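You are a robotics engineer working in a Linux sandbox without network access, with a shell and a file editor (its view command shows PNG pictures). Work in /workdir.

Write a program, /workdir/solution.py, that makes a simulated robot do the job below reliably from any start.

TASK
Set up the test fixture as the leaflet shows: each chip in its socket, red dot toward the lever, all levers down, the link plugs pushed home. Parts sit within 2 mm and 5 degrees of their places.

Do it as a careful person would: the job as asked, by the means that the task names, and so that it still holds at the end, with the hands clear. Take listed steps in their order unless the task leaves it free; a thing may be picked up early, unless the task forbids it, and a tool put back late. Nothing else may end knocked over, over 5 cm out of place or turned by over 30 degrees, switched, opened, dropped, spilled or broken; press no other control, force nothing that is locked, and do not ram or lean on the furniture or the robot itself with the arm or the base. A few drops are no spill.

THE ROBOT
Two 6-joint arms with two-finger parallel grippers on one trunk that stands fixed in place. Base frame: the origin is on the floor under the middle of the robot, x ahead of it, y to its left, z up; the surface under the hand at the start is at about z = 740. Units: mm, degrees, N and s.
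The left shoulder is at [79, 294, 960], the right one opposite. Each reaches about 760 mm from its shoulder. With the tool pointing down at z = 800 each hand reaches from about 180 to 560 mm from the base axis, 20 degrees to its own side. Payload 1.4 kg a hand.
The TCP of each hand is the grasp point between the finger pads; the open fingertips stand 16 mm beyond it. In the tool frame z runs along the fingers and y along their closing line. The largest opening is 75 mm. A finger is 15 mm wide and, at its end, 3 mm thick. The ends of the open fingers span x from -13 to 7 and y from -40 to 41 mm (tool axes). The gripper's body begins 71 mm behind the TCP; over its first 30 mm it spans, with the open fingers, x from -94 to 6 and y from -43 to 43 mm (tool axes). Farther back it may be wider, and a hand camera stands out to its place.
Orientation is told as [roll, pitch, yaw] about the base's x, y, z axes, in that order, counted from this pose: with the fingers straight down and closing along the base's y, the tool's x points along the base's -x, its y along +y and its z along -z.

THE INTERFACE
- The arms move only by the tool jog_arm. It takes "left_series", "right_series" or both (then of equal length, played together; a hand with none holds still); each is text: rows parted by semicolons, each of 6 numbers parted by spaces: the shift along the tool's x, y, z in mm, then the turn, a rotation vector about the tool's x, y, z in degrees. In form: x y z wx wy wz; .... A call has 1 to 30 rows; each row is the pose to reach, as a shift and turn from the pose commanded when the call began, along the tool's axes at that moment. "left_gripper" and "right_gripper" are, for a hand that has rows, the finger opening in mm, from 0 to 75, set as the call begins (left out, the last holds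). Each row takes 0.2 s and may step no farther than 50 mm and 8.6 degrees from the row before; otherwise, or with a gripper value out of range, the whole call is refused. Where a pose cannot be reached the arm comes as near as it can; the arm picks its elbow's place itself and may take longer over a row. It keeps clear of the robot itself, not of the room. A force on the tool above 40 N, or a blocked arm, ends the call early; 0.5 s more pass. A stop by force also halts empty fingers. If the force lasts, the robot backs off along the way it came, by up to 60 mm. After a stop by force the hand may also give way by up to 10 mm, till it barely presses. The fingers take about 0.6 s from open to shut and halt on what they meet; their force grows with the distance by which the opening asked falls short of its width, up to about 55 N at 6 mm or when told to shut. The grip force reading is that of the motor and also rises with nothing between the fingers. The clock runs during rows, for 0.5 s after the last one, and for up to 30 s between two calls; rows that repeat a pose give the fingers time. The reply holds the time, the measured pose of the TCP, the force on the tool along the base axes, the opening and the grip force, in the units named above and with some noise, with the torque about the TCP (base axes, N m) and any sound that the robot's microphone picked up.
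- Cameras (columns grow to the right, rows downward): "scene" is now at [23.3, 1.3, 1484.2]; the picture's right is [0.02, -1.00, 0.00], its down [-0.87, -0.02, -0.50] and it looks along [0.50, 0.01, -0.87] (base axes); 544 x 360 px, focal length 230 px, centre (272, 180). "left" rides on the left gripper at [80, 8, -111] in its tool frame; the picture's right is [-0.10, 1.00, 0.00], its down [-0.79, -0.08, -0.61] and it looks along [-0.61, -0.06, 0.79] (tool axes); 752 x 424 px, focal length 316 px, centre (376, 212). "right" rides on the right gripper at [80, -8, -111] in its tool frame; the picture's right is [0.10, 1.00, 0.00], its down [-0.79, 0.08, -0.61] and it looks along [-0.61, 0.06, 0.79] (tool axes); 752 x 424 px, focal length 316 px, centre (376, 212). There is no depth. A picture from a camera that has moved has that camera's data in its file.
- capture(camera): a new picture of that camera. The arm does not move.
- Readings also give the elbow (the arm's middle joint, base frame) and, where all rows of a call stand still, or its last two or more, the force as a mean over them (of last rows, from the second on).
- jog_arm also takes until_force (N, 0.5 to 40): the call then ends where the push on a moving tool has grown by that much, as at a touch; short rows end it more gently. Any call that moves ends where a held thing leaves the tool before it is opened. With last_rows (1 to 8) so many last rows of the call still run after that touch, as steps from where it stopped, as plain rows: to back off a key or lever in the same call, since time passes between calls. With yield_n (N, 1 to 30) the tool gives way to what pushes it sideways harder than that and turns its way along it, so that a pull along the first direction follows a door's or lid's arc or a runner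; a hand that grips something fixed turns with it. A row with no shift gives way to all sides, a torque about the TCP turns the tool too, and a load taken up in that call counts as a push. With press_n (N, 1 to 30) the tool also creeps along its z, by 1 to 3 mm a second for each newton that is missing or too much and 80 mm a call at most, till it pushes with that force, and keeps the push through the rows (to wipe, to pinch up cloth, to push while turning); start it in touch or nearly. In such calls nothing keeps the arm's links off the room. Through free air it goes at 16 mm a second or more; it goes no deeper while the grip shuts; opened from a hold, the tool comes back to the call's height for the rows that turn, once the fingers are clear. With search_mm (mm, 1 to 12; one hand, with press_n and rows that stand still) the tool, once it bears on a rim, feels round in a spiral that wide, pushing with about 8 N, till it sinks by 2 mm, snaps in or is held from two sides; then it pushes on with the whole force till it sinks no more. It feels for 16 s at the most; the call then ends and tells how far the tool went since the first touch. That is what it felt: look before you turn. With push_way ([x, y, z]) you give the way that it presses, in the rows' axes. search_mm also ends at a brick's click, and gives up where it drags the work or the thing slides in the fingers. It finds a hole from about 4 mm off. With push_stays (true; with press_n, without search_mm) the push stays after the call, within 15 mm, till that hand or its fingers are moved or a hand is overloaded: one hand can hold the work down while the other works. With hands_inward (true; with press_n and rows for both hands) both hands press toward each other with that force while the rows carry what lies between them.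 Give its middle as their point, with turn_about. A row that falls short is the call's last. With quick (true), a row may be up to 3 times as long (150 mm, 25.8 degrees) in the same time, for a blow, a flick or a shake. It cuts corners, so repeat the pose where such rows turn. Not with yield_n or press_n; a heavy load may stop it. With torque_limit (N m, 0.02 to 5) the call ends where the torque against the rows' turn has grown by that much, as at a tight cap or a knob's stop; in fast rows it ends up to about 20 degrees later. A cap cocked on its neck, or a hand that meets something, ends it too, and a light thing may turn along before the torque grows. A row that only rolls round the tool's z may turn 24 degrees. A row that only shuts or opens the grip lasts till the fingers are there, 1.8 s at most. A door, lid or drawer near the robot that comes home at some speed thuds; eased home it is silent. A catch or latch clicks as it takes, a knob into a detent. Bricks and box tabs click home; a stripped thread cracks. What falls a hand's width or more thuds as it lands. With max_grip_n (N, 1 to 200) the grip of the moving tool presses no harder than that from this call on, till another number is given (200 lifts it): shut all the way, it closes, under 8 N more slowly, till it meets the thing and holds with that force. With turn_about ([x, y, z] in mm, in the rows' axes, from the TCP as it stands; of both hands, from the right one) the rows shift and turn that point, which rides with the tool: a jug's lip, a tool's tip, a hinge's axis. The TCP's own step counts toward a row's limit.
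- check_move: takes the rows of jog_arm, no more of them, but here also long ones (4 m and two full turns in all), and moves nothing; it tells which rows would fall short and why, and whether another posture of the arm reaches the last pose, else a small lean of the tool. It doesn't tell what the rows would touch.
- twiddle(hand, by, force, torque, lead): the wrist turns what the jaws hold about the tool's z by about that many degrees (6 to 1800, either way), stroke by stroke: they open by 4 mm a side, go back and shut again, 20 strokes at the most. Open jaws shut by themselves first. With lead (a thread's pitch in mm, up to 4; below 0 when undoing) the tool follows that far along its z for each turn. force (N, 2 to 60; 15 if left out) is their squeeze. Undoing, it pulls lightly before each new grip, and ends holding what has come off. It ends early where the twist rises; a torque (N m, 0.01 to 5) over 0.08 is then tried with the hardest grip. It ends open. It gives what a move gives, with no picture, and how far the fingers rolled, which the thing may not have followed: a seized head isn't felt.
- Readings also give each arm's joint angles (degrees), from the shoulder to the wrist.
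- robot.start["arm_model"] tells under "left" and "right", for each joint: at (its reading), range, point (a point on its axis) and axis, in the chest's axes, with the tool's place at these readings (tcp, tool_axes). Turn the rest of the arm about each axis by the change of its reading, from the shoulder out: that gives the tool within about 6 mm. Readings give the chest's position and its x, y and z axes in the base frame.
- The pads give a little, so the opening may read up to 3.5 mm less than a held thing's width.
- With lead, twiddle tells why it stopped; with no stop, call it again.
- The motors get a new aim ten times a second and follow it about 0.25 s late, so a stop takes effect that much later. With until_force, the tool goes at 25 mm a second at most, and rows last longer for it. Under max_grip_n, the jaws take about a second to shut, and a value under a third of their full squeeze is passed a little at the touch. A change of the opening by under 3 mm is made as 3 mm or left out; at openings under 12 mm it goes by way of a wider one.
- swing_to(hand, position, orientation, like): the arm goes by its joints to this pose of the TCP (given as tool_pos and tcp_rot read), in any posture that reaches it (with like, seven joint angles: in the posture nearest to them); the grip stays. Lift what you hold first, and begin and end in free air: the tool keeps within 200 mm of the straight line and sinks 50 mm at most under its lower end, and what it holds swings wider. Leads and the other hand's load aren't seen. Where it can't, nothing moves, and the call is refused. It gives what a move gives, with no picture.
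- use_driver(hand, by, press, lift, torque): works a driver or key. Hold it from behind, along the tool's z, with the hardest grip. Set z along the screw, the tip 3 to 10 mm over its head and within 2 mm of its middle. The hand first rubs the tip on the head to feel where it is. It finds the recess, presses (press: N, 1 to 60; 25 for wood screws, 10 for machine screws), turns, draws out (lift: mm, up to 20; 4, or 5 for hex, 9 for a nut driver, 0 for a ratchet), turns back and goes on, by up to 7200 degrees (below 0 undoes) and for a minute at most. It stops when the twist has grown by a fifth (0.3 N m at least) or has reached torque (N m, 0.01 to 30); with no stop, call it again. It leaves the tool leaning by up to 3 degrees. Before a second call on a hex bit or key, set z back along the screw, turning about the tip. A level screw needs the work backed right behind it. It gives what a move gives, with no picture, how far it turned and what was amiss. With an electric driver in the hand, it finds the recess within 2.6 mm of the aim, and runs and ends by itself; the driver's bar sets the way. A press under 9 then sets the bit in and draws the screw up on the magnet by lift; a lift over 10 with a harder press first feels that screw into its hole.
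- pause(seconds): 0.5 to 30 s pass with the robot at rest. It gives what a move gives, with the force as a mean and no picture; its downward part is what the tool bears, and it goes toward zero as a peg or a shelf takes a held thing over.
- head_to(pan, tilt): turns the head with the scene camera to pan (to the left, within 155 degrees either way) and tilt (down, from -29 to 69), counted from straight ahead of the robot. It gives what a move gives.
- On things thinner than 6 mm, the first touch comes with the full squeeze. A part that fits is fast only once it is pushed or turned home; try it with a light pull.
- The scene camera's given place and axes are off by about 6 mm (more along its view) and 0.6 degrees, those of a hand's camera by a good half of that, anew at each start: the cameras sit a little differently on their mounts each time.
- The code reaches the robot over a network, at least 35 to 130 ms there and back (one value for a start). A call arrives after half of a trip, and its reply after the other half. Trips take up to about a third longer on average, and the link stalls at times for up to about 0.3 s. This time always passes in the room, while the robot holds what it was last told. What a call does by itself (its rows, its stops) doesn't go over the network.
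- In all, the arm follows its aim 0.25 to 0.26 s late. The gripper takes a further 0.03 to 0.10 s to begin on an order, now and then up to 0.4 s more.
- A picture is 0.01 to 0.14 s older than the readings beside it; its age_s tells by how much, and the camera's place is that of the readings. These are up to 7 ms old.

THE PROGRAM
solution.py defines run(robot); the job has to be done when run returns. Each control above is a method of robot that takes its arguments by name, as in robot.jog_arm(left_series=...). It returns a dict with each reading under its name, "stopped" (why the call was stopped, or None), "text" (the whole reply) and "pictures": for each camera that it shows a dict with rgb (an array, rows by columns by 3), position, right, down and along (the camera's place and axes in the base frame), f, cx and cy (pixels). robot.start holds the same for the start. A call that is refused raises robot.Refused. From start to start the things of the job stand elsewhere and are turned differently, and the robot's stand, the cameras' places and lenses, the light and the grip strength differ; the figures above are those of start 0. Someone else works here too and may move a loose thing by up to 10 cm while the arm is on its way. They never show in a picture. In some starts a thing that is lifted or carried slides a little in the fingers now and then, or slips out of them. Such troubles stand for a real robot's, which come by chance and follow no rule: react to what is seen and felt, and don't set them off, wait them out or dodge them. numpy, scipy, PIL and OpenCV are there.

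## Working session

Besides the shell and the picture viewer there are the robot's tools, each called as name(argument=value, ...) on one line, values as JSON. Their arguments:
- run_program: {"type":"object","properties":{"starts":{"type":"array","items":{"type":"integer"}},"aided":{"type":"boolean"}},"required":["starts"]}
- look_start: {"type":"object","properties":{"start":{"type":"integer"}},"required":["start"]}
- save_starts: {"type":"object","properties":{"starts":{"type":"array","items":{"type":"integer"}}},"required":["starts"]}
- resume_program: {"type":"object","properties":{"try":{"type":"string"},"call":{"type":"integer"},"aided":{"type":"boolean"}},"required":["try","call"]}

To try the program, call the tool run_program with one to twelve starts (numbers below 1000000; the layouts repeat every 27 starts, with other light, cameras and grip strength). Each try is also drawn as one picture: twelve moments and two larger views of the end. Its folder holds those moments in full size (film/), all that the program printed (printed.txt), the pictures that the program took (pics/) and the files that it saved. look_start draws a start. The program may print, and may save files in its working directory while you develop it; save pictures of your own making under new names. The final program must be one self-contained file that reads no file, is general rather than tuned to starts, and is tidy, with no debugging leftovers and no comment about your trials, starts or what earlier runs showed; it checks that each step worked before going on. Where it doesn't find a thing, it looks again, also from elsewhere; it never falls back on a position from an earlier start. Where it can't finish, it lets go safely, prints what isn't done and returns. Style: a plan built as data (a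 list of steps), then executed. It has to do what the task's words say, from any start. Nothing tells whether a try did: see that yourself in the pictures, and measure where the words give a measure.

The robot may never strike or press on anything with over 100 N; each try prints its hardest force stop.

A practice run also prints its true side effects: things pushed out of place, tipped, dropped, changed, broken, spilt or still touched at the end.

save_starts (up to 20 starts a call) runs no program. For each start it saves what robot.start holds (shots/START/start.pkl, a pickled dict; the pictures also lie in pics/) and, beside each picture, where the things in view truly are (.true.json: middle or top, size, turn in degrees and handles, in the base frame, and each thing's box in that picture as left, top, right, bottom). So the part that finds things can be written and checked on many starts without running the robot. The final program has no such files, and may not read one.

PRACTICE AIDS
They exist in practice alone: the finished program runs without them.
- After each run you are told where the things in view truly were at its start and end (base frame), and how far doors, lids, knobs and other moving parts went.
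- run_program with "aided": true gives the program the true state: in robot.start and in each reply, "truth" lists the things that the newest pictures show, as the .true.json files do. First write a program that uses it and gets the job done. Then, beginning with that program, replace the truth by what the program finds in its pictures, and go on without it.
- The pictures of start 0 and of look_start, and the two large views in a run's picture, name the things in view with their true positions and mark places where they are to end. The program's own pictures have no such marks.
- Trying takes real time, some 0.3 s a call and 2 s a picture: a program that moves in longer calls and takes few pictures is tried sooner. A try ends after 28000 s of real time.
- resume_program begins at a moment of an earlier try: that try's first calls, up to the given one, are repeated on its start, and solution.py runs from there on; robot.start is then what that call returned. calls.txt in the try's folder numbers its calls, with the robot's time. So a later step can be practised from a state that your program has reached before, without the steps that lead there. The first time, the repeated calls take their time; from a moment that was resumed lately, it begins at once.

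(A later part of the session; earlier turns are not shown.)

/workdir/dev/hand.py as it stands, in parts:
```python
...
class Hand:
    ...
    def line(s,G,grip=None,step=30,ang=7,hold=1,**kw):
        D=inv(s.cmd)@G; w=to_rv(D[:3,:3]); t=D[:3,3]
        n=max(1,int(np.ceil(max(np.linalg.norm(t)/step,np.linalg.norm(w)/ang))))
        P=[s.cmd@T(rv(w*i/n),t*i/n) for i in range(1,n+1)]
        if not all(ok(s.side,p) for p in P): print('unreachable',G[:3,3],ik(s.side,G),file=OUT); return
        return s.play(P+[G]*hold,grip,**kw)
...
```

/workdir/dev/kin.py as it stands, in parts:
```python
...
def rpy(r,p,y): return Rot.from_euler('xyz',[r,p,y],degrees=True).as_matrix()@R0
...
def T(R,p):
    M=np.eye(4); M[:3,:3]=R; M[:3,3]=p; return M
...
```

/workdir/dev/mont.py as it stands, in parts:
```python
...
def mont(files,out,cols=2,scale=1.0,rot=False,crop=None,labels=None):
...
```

run_program(starts=[1,28], aided=true)

```text
start 1: the program ran to its end; ended at 151 s after 145 calls; force stops 0; side effects: none; picture: runs/006_start1/film.png
truly, at the start (base frame, mm): white chip middle [493.0, 313.0, 755.0], turned -92.0 degrees; purple chip middle [415.0, 363.0, 755.0], turned 88.0 degrees; grey chip middle [491.0, 265.0, 755.0], turned -92.0 degrees; purple chip middle [411.0, 268.0, 755.0], turned -92.0 degrees; white chip middle [413.0, 315.0, 755.0], turned 88.0 degrees; grey chip middle [495.0, 361.0, 755.0], turned -92.0 degrees; red link plug middle [629.0, 48.0, 746.0], turned -40.0 degrees; yellow link plug middle [528.0, -332.0, 746.0], turned -174.0 degrees; blue link plug middle [558.0, -190.0, 746.0], turned 27.0 degrees; white link plug middle [384.0, -103.0, 746.0], turned 159.0 degrees; socket one lever middle [454.0, 169.0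, 801.0], turned to 0.0 degrees (shut 90.0, open 0.0); socket two lever middle [454.0, 119.0, 801.0], turned to 0.0 degrees (shut 90.0, open 0.0); socket three lever middle [454.0, 69.0, 801.0], turned to 0.0 degrees (shut 90.0, open 0.0); chip rest middle [453.0, 314.0, 748.0], turned -92.0 degrees; socket four lever middle [454.0, 19.0, 801.0], turned to 0.0 degrees (shut 90.0, open 0.0); plug holder middle [490.0, -250.0, 751.0], turned -90.0 degrees
truly, at the end (base frame, mm): white chip middle [493.0, 313.0, 755.0], turned -92.0 degrees; purple chip middle [415.0, 363.0, 755.0], turned 88.0 degrees; purple chip middle [411.0, 268.0, 755.0], turned -92.0 degrees; white chip middle [413.0, 315.0, 755.0], turned 88.0 degrees; red link plug middle [629.0, 48.0, 746.0], turned -40.0 degrees; yellow link plug middle [528.0, -332.0, 746.0], turned -174.0 degrees; white link plug middle [384.0, -103.0, 746.0], turned 159.0 degrees; socket five lever middle [454.0, -31.0, 801.0], turned to 0.0 degrees (shut 90.0, open 0.0); socket four lever middle [454.0, 19.0, 801.0], turned to 0.0 degrees (shut 90.0, open 0.0); socket three lever middle [454.0, 69.0, 801.0], turned to 0.0 degrees (shut 90.0, open 0.0); plug holder middle [490.0, -250.0, 751.0], turned -90.0 degrees; socket two lever middle [454.0, 119.0, 801.0], turned to 0.0 degrees (shut 90.0, open 0.0); socket one lever middle [454.0, 169.0, 801.0], turned to 0.0 degrees (shut 90.0, open 0.0); chip rest middle [453.0, 314.0, 748.0], turned -92.0 degrees
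truly, parts that move: socket one lever turns from 90 (shut) to 0 (open) degrees: 0 at the start, 0 to 0 on the way, 0 at the end; socket two lever turns from 90 (shut) to 0 (open) degrees: 0 at the start, 0 to 0 on the way, 0 at the end; socket three lever turns from 90 (shut) to 0 (open) degrees: 0 at the start, 0 to 0 on the way, 0 at the end; socket four lever turns from 90 (shut) to 0 (open) degrees: 0 at the start, 0 to 0 on the way, 0 at the end; socket six lever turns from 90 (shut) to 0 (open) degrees: 0 at the start, 0 to 0 on the way, 0 at the end; socket five lever turns from 90 (shut) to 0 (open) degrees: 0 at the start, 0 to 0 on the way, 0 at the end

start 28: the program ran to its end; ended at 143 s after 145 calls; force stops 0; side effects: none; picture: runs/006_start28/film.png
truly, at the start (base frame, mm): white chip middle [493.0, 313.0, 755.0], turned -92.0 degrees; purple chip middle [415.0, 363.0, 755.0], turned 88.0 degrees; grey chip middle [491.0, 265.0, 755.0], turned -92.0 degrees; purple chip middle [411.0, 268.0, 755.0], turned -92.0 degrees; white chip middle [413.0, 315.0, 755.0], turned 88.0 degrees; red link plug middle [629.0, 48.0, 746.0], turned -40.0 degrees; yellow link plug middle [528.0, -332.0, 746.0], turned -174.0 degrees; blue link plug middle [558.0, -190.0, 746.0], turned 27.0 degrees; white link plug middle [384.0, -103.0, 746.0], turned 159.0 degrees; socket one lever middle [454.0, 169.0, 801.0], turned to 0.0 degrees (shut 90.0, open 0.0); socket three lever middle [454.0, 69.0, 801.0], turned to 0.0 degrees (shut 90.0, open 0.0); chip rest middle [453.0, 314.0, 748.0], turned -92.0 degrees; socket four lever middle [454.0, 19.0, 801.0], turned to 0.0 degrees (shut 90.0, open 0.0); plug holder middle [490.0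, -250.0, 751.0], turned -90.0 degrees; socket five lever middle [454.0, -31.0, 801.0], turned to 0.0 degrees (shut 90.0, open 0.0); socket six lever middle [454.0, -81.0, 801.0], turned to 0.0 degrees (shut 90.0, open 0.0)
truly, at the end (base frame, mm): white chip middle [493.0, 313.0, 755.0], turned -92.0 degrees; purple chip middle [415.0, 363.0, 755.0], turned 88.0 degrees; grey chip middle [491.0, 265.0, 755.0], turned -92.0 degrees; purple chip middle [411.0, 268.0, 755.0], turned -92.0 degrees; white chip middle [413.0, 315.0, 755.0], turned 88.0 degrees; red link plug middle [629.0, 48.0, 746.0], turned -40.0 degrees; yellow link plug middle [528.0, -332.0, 746.0], turned -174.0 degrees; white link plug middle [384.0, -103.0, 746.0], turned 159.0 degrees; socket five lever middle [454.0, -31.0, 801.0], turned to 0.0 degrees (shut 90.0, open 0.0); socket four lever middle [454.0, 19.0, 801.0], turned to 0.0 degrees (shut 90.0, open 0.0); socket three lever middle [454.0, 69.0, 801.0], turned to 0.0 degrees (shut 90.0, open 0.0); plug holder middle [490.0, -250.0, 751.0], turned -90.0 degrees; socket two lever middle [454.0, 119.0, 801.0], turned to 0.0 degrees (shut 90.0, open 0.0); socket one lever middle [454.0, 169.0, 801.0], turned to 0.0 degrees (shut 90.0, open 0.0); chip rest middle [453.0, 314.0, 748.0], turned -92.0 degrees
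truly, parts that move: socket one lever turns from 90 (shut) to 0 (open) degrees: 0 at the start, 0 to 0 on the way, 0 at the end; socket three lever turns from 90 (shut) to 0 (open) degrees: 0 at the start, 0 to 0 on the way, 0 at the end; socket four lever turns from 90 (shut) to 0 (open) degrees: 0 at the start, 0 to 0 on the way, 0 at the end; socket five lever turns from 90 (shut) to 0 (open) degrees: 0 at the start, 0 to 0 on the way, 0 at the end; socket six lever turns from 90 (shut) to 0 (open) degrees: 0 at the start, 0 to 0 on the way, 0 at the end; socket two lever turns from 90 (shut) to 0 (open) degrees: 0 at the start, 0 to 0 on the way, 0 at the end
```

```bash
cd /workdir; ls runs; cut -c1-220 runs/*_start1/out.txt | head -130
```

```text
002_start1
004_start1
006_start1
006_start28
left hand would fall short: row 2 (row 2: joint 4 at its end (1 is at the shoulder); short by 527.0 mm and 0.0 degrees; no clear posture reaches the last pose from here)
time: 1.2
left_tool_pos: [302.1, 348.9, 980.8]
left_tcp_rot: [-0.2, 0.2, 0.1]
left_ft_force: [2.5, 0.6, 1.6]
left_ft_torque: [-0.02, 0.03, 0.02]
left_grip_width: 74.9
left_gripper_force: 0.1
left_joint angles: [-9.8, 4.1, 0.0, 100.2, 75.9, 89.8, -9.7]
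left_elbow: [98.8, 307.0, 1223.0]
right_tool_pos: [294.5, -408.4, 968.9]
right_tcp_rot: [-0.5, 0.6, -0.1]
right_ft_force: [-0.5, 0.6, -0.1]
right_ft_torque: [0.01, 0.01, -0.02]
right_grip_width: 74.9
right_gripper_force: 0.0
right_joint angles: [-20.9, 6.2, 0.0, 100.7, 73.5, 90.7, -20.8]
right_elbow: [105.1, -317.0, 1222.0]
chest position: [0.1, -0.1, 959.9]
chest axes: [[1.0, 0.0, 0.0], [0.0, 1.0, 0.0], [0.0, 0.0, 1.0]]
head pan, tilt: [-2.2, 58.4]
l t=3.5 cmd [300. 350. 980.] [0. 0. 0.] err [ 2.  -0.3  0.5] [-0.2  0.3  0.2] F [ 2.1 -0.5  0.8] w 74.9 
l t=5.3 cmd [300. 350. 980.] [0. 0. 0.] err [ 0.  -0.5 -0.7] [-0.2  0.3  0.3] F [ 2.5 -0.5  1.5] w 55.1 
l t=7.0 cmd [300. 350. 980.] [0. 0. 0.] err [ 0.  -0.1 -0.7] [-0.2  0.3  0. ] F [ 1.3 -0.1 -0.3] w 35.0 
l t=8.8 cmd [300. 350. 980.] [0. 0. 0.] err [ 0.  -0.3 -0.7] [-0.2  0.3  0. ] F [ 1.7 -0.5  0.4] w 15.8 
l t=10.5 cmd [300. 350. 980.] [0. 0. 0.] err [-0.1 -0.1 -0.7] [-0.2  0.3  0. ] F [ 1.7 -0.7 -0.1] w 0.0 
r t=12.1 cmd [ 300. -350.  980.] [0. 0. 0.] err [ 2.9 -2.4 -1.7] [-0.2 -0.1  0.2] F [ 2.3 -1.1 -0.8] w 74.9 
r t=13.8 cmd [ 300. -350.  980.] [0. 0. 0.] err [ 2.9 -2.3 -1.3] [-0.3 -0.2  0.3] F [ 1.3 -0.7  0. ] w 55.1 
r t=15.7 cmd [ 300. -350.  980.] [0. 0. 0.] err [ 2.4 -1.6 -1.2] [-0.1 -0.1  0.2] F [ 0.  -1.  -0.1] w 35.0 
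r t=17.4 cmd [ 300. -350.  980.] [0. 0. 0.] err [ 2.5 -1.4 -1.2] [-0.1 -0.1  0.2] F [1.7 0.4 0.6] w 15.8 
r t=19.2 cmd [ 300. -350.  980.] [0. 0. 0.] err [ 2.5 -1.5 -1.2] [-0.1 -0.1  0.2] F [ 2.  -0.6  0.6] w 0.0 
l t=21.7 cmd [400. 120. 900.] [0. 0. 0.] err [-3.7  0.2  5.3] [-0.4  0.2 -0.2] F [-5.1  2.5 -1. ] w 0.0 
l t=23.3 cmd [450. 100. 880.] [  0.  -5. -20.] err [-2.6  2.4  2.4] [-0.3  0.7  0.8] F [-4.6  3.3 -1.7] w 0.0 
l t=24.8 cmd [480. 160. 850.] [0. 0. 0.] err [-0.5 -0.4  2.4] [ 0.3 -0.5 -0.7] F [-5.9  1.6 -0.3] w 0.0 
l t=26.1 cmd [490. 105. 845.] [  0. -10.   0.] err [-1.8  0.6 -4.5] [ 0.1  1.3 -0.5] F [ 2.   0.  -0.7] w 0.0 
l t=27.6 cmd [490.  55. 845.] [  0. -20.   0.] err [ 0.8  1.2 -4.8] [ 0.2  1.  -0.6] F [ 3.4 -2.3  0.1] w 0.0 
l t=28.9 cmd [490.   5. 845.] [  0. -22.   0.] err [ 0.9 -0.4  4.4] [-0.6 -0.4 -0.4] F [-3.4  3.4 -0.2] w 0.0 
l t=30.8 cmd [560. 155. 835.] [  0. -30.   0.] err [-2.7  3.  -7.1] [0.4 0.7 0.2] F [ 4.  -1.5 -0.6] w 0.0 
l t=32.4 cmd [560.  55. 835.] [  0. -35.   0.] err [-2.1  3.1  1.4] [-0.3  0.3 -0.5] F [-4.3  1.7  0.9] w 0.0 
l t=36.1 cmd [480. 160. 850.] [  0.   0. -90.] err [-0.3 -1.  -5.5] [0.6 0.  0.1] F [ 1.6 -1.8  0.2] w 0.0 
l t=41.3 cmd [470. 140. 860.] [ 0.  0. 60.] err [-0.8 -0.3 -5.4] [ 0.3  0.4 -0.6] F [ 2.7 -1.4 -1.1] w 0.0 
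l t=45.2 cmd [440.  60. 870.] [-10. -10. -45.] err [0.  3.6 2.5] [0.4 0.  0.8] F [-5.9  3.2 -0.8] w 0.0 
l t=47.2 cmd [380.  60. 850.] [ -0. -20. -20.] err [ 0.2 -0.5 -1.8] [-0.   0.5 -0.3] F [ 3.5 -1.3 -0.2] w 0.0 
l t=48.9 cmd [490. 105. 850.] [  0. -15.   0.] err [-2.4 -1.   3.4] [-0.1 -0.3 -0.7] F [-5.2  2.2  0.1] w 0.0 
l t=50.0 cmd [490.  106.5 850. ] [  0. -15.   0.] err [-2.2 -2.4  3.4] [-0.1 -0.3 -0.7] F [-3.9  2.1 -0.1] w 0.0 
l t=51.1 cmd [490. 108. 850.] [  0. -15.   0.] err [-1.9 -2.5  3.5] [-0.1 -0.3 -0.5] F [-2.2  1.1  0.4] w 0.0 
l t=52.3 cmd [490.  109.5 850. ] [  0. -15.   0.] err [-1.  -2.3  3.4] [-0.1 -0.3 -0.3] F [-3.4  1.1 -0.6] w 0.0 
l t=53.4 cmd [490. 108. 850.] [  0. -15.   0.] err [-1.  -1.2  3.5] [-0.1 -0.3 -0.3] F [-3.4  0.9 -0.1] w 0.0 
l t=54.6 cmd [490.  106.5 850. ] [  0. -15.   0.] err [-0.1 -0.6  3.3] [-0.1 -0.4 -0.4] F [-3.9  2.3 -0.5] w 0.0 
l t=55.7 cmd [490. 105. 850.] [  0. -15.   0.] err [0.3 0.2 3.2] [-0.1 -0.3 -0.3] F [-4.2  1.7  0.2] w 0.0 
l t=56.8 cmd [490.  103.5 850. ] [  0. -15.   0.] err [0.3 0.7 2.9] [-0.1 -0.3 -0.3] F [-4.4  1.7 -0.6] w 0.0 
l t=58.0 cmd [491.5 103.5 850. ] [  0. -15.   0.] err [0.  0.2 2.7] [-0.1 -0.3 -0.3] F [-3.9  2.2 -1.1] w 0.0 
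l t=59.1 cmd [493.  103.5 850. ] [  0. -15.   0.] err [-0.7  0.3  2.7] [-0.1 -0.3 -0.2] F [-4.1  1.7 -0.6] w 0.0 
l t=60.5 cmd [494.5 103.5 850. ] [  0. -15.   0.] err [-0.3  0.4  2.9] [-0.2 -0.4 -0.2] F [-4.3  2.6 -1.3] w 0.0 
l t=61.6 cmd [493.  103.5 850. ] [  0. -15.   0.] err [ 1.1 -0.5  2.8] [-0.2 -0.4 -0.3] F [-1.6  1.7 -0.7] w 0.0 
l t=62.7 cmd [491.5 103.5 850. ] [  0. -15.   0.] err [ 2.4 -0.6  2.7] [-0.2 -0.4 -0.3] F [ 1.1 -1.3  0.4] w 0.0 
l t=63.9 cmd [490.  103.5 850. ] [  0. -15.   0.] err [1.2 0.2 0.5] [ 0.   0.  -0.3] F [ 1.9 -2.3  0.5] w 0.0 
l t=65.0 cmd [490.  103.5 847. ] [  0. -15.   0.] err [1.4 0.5 3.1] [ 0.   0.1 -0.3] F [1.4 0.1 0.5] w 0.0 
l t=66.2 cmd [490.  103.5 844. ] [  0. -15.   0.] err [0.7 0.8 3.9] [ 0.   0.1 -0.3] F [ 1.4 -1.6  1.1] w 0.0 
l t=67.3 cmd [490.  103.5 841. ] [  0. -15.   0.] err [0.6 0.5 4.6] [-0.1 -0.1 -0.2] F [0.8 0.2 0.4] w 0.0 
l t=68.4 cmd [490.  103.5 844. ] [  0. -15.   0.] err [0.8 0.7 1.7] [-0.1  0.  -0.2] F [-1.2 -0.5  0.1] w 0.0 
l t=69.6 cmd [490.  103.5 847. ] [  0. -15.   0.] err [ 0.4  1.3 -1.3] [ 0.   0.1 -0.2] F [-2.1  0.2 -1.1] w 0.0 
l t=71.9 cmd [420. 300. 900.] [0. 0. 0.] err [ 3.  -0.9 -4.4] [0.5 0.  0.1] F [ 2.6 -0.6 -0.2] w 0.0 
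l t=73.3 cmd [430. 314. 800.] [  0. -15.   0.] err [-0.9 -0.3 -2.4] [0.3 0.7 0.3] F [ 3.8 -0.1 -0.3] w 0.0 
l t=74.6 cmd [420. 314. 795.] [  0. -25.   0.] err [-0.8 -0.2 -2.3] [0.4 0.9 0.1] F [ 3.1 -1.  -0.7] w 0.0 
l t=78.3 cmd [440. 314. 795.] [ 0.  0. 90.] err [-1.1 -2.   2.7] [-0.2 -0.5 -0.5] F [-3.1 -1.2 -0.2] w 0.0 
l t=84.3 cmd [440. 314. 795.] [  0.   0. -90.] err [ 0.2  1.4 -0.5] [-0.1  0.1  0.5] F [ 0.4  0.1 -0.5] w 0.0 
l t=89.1 cmd [430. 300. 795.] [ 0.  0. 45.] err [-0.5 -1.6  1.3] [-0.1 -0.2 -0.9] F [-3.  -0.6 -0.5] w 0.0 
l t=91.4 cmd [455. 314. 800.] [ 0. 15.  0.] err [0.5 0.7 2.7] [-0.2 -0.5  0.9] F [-5.4  1.1  0.8] w 0.0 
l t=94.0 cmd [300. 400. 980.] [0. 0. 0.] err [ 4.4  1.9 -0.6] [ 0.4 -0.3 -0.1] F [4.4 1.6 1.5] w 0.0 
r t=96.8 cmd [400. -60. 900.] [0. 0. 0.] err [-1.3  0.4  3.7] [ 0.7 -0.1  0.4] F [-5.1 -3.5 -1.8] w 0.0 
r t=98.3 cmd [450. -60. 880.] [  0. -10.  20.] err [-2.5  2.8  2.6] [ 0.2  0.3 -0. ] F [1.1 1.2 0.1] w 0.0 
r t=100.0 cmd [490. -95. 845.] [  0. -10.   0.] err [-2.3  1.3  3.3] [0.4 0.2 0.7] F [-5.5 -1.4  0.3] w 0.0 
r t=101.3 cmd [490. -45. 845.] [  0. -20.   0.] err [-0.6 -1.8 -7.8] [-0.4  1.4  0.6] F [5.4 3.6 0. ] w 0.0 
r t=102.7 cmd [490.   5. 845.] [  0. -22.   0.] err [ 1.5 -0.5  3.1] [ 0.5 -0.2  0.5] F [-4.5 -3.8 -1.1] w 0.0 
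r t=104.4 cmd [560. -95. 835.] [  0. -30.   0.] err [-0.6 -0.2 -7.4] [-0.4  0.6 -0.4] F [1.7 1.4 0.1] w 0.0 
r t=106.0 cmd [560.   5. 835.] [  0. -35.   0.] err [ 0.5 -0.4  3. ] [ 0.7 -0.2  0.8] F [-6.9 -6.  -0.2] w 0.0 
r t=109.8 cmd [480. -95. 850.] [ 0.  0. 90.] err [-0.4  1.4 -7.3] [-0.7  0.2 -0.4] F [ 1.3  0.8 -0.7] w 0.0 
r t=112.1 cmd [440. -40. 870.] [ 10. -10.  45.] err [ 1.2 -2.7 -6.1] [-1.1  0.6  0.3] F [ 3.   1.9 -0.7] w 0.0 
r t=114.7 cmd [ 450. -330.  850.] [0. 0. 0.] err [ 0.2  0.7 -4.2] [0.6 0.8 0.6] F [ 3.6 -0.2  0.3] w 0.0 
r t=116.1 cmd [ 528. -332.  790.] [  0. -10.   0.] err [-1.7 -1.1  4.8] [-0.1  0.1  0.3] F [-5.8  0.2 -0.3] w 74.9 
r t=119.6 cmd [ 528. -332.  790.] [ 0.  0. 90.] err [ 1.4 -1.5  3.1] [ 0.3 -0.5 -0.9] F [-0.4 -0.3 -0.6] w 74.9 
r t=125.6 cmd [ 528. -332.  790.] [  0.   0. -90.] err [0.2 1.3 3.4] [ 0.  -0.6  0.8] F [-3.7  0.9  0. ] w 74.9 
r t=129.1 cmd [ 510. -332.  785.] [  0. -30.   0.] err [-1.9 -2.6 -5.3] [ 0.2  1.1 -1. ] F [ 3.3 -1.8 -1.5] w 74.9 
r t=131.5 cmd [ 520. -332.  790.] [ 0. -5. 45.] err [ 0.9 -3.   3.7] [-0.4 -0.9 -0.7] F [-2.4 -0.7  0.7] w 74.9 
r t=133.8 cmd [ 350. -300.  950.] [0. 0. 0.] err [ 0.4  0.5 -3.3] [0.4 0.2 0.3] F [ 4.1 -0.7  1.4] w 74.9 
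l t=137.6 cmd [ 330.   90. 1020.] [ -0. -55. -90.] err [ 3.   3.4 -0.8] [0.8 0.5 0.8] F [2.  0.6 0.6] w 74.9 
r t=140.4 cmd [330. -90. 880.] [  0.   0. -60.] err [1.2 0.  4.3] [ 0.8 -0.4 -0. ] F [0.8 0.2 0.9] w 74.9 
r t=143.3 cmd [330. -90. 880.] [0. 0. 0.] err [ 0.7 -0.6  1.4] [ 0.2 -0.2 -0.9] F [-1.8 -1.8 -0.8] w 74.9 
r t=145.7 cmd [330. -90. 880.] [ 0.  0. 45.] err [ 0.1 -2.7  0.7] [ 0.2 -0.2 -0.7] F [-0.9 -1.1  0.5] w 74.9 
r t=148.2 cmd [330. -90. 880.] [ 0.  0. 90.] err [ 0.5 -1.9 -2.6] [-0.4  0.5 -0.6] F [ 3.   1.8 -1. ] w 74.9 
r t=150.6 cmd [330. -90. 880.] [  0.   0. 135.] err [ 0.4 -1.9 -2.3] [-0.3  0.3 -0.7] F [3.  1.5 0.3] w 74.9 
```

```bash
cd /workdir; cat > dev/data.py <<'E'
import pickle, numpy as np, sys
sys.path.insert(0,'/workdir/dev')
from kin import *
np.set_printoptions(precision=2,suppress=True,linewidth=200)
def pics(run,tag=None,cam=None):
    out=[]
    for k,c,t,d in pickle.load(open(f'/workdir/runs/{run}/log.pkl','rb')):
        if k=='pic' and (tag is None or t==tag) and (cam is None or c==cam):
            p=dict(d['pictures'][c]); p['d']=d; p['cam']=c; p['tag']=t; p['bgr']=np.ascontiguousarray(p['rgb'][...,::-1])
            p['T']=T(np.c_[p['right'],p['down'],p['along']],p['position'])
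            u,_,vt=np.linalg.svd(p['T'][:3,:3]); p['T'][:3,:3]=u@vt
            if c!='scene': p['tool']=T(rpy(*d[c+'_tcp_rot']),d[c+'_tool_pos']); p['w']=d[c+'_grip_width']
            out.append(p)
    return out
E
python3 - <<'E'
import sys; sys.path.insert(0,'dev')
from data import *; from mont import *
mont([p['bgr'] for p in pics('006_start28','hand','left')],'v/a.png',2,1.25,True)
mont([p['bgr'] for p in pics('006_start28','plug')]+[p['bgr'] for p in pics('006_start28','chips')],'v/b.png',3,1.6,True,crop=(180,40,572,300))
E
```

```text
(no output)
```

View /workdir/v/a.png

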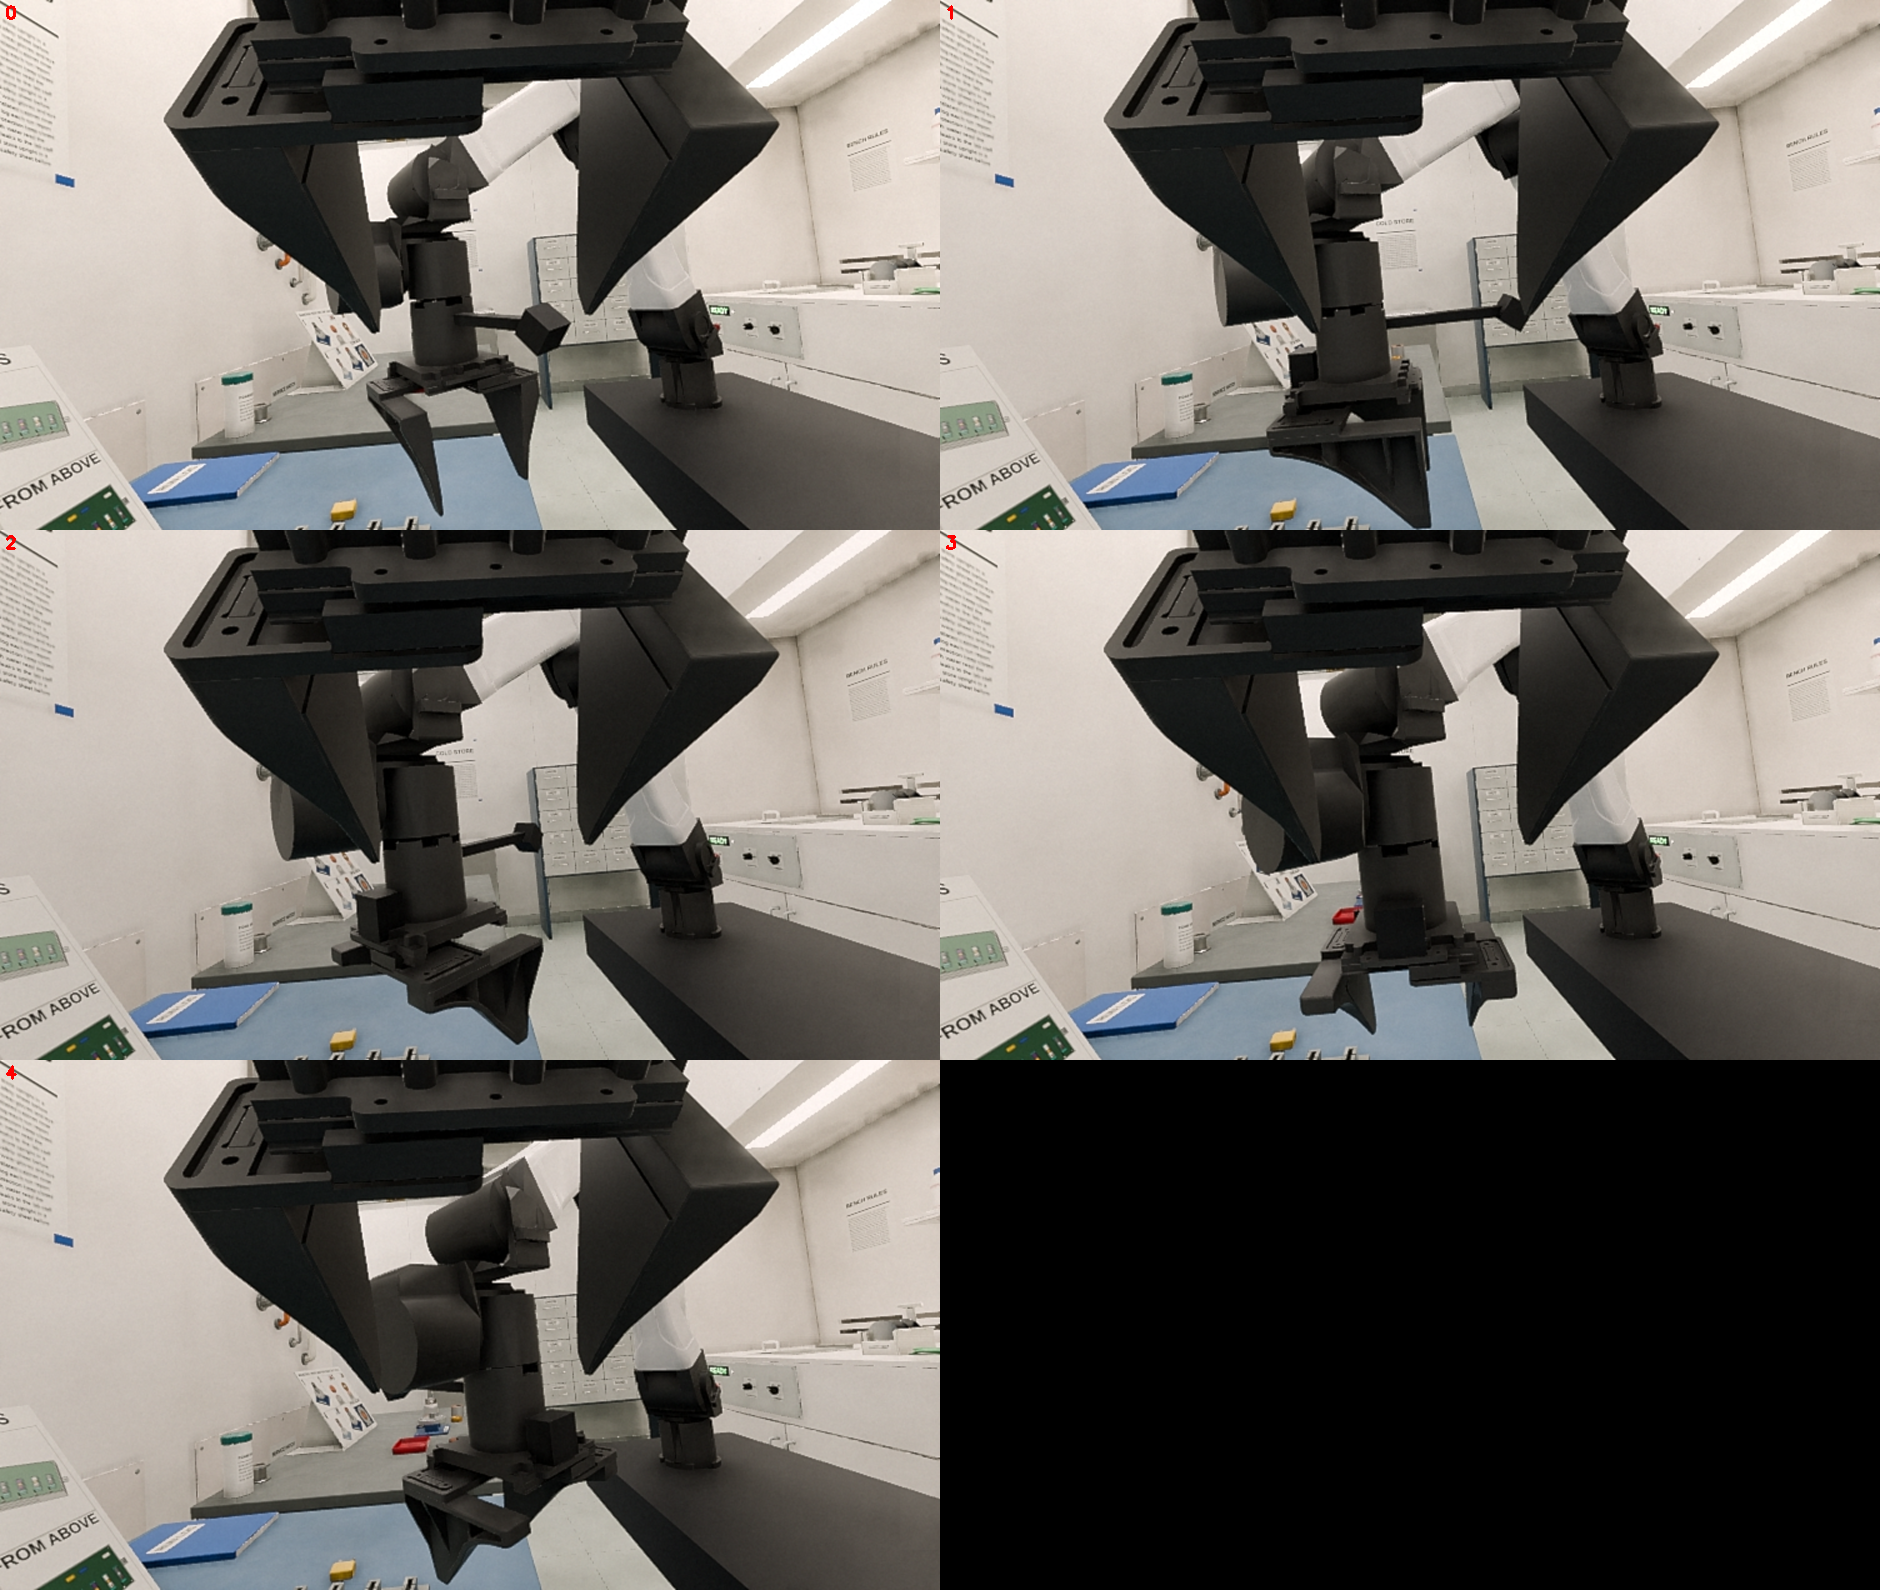

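View /workdir/v/b.png

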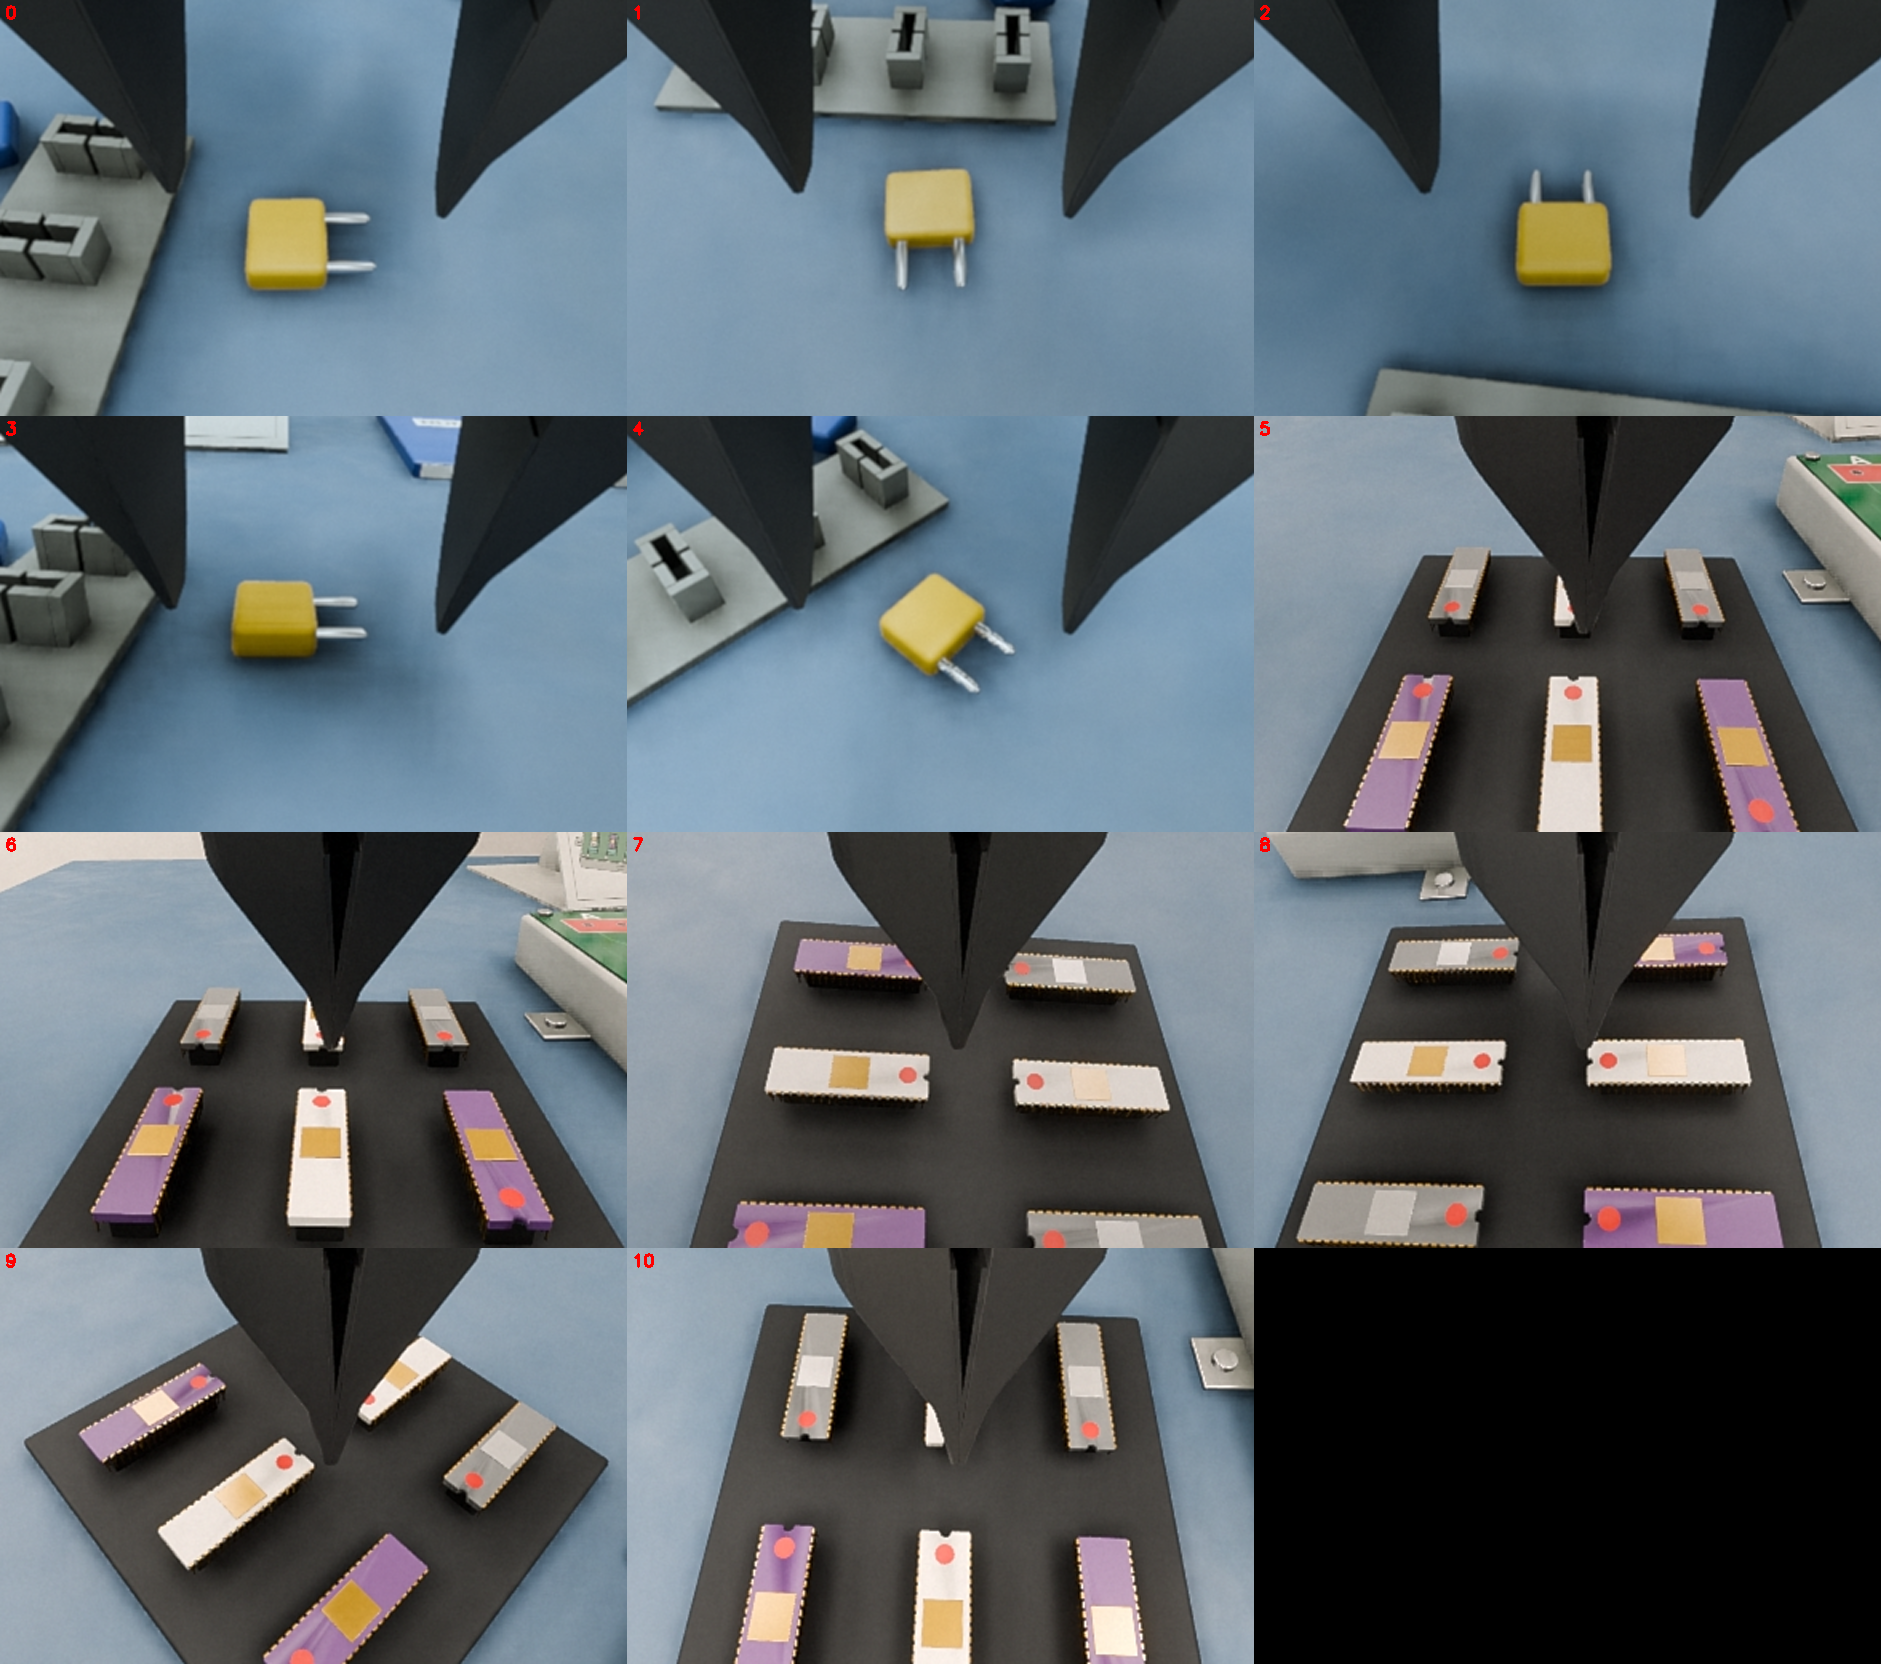

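```bash
cd /workdir; python3 - <<'E'
import sys; sys.path.insert(0,'dev')
from data import *; from mont import *
F=pics('006_start28','fix')
mont([p['bgr'] for p in F],'v/a.png',4,0.62,True)
im=F[0]['bgr']
big=cv2.resize(im[60:330,40:520],None,fx=4,fy=4,interpolation=cv2.INTER_CUBIC)
for x in range(40,520,20):
    cv2.line(big,((x-40)*4+2,0),((x-40)*4+2,10),(0,0,255)); cv2.putText(big,str(x),((x-40)*4-10,22),0,0.4,(0,0,255))
for y in range(60,330,20):
    cv2.line(big,(0,(y-60)*4+2),(10,(y-60)*4+2),(0,0,255)); cv2.putText(big,str(y),(12,(y-60)*4+6),0,0.4,(0,0,255))
cv2.imwrite('v/b.png',big)
E
```

```text
(no output)
```

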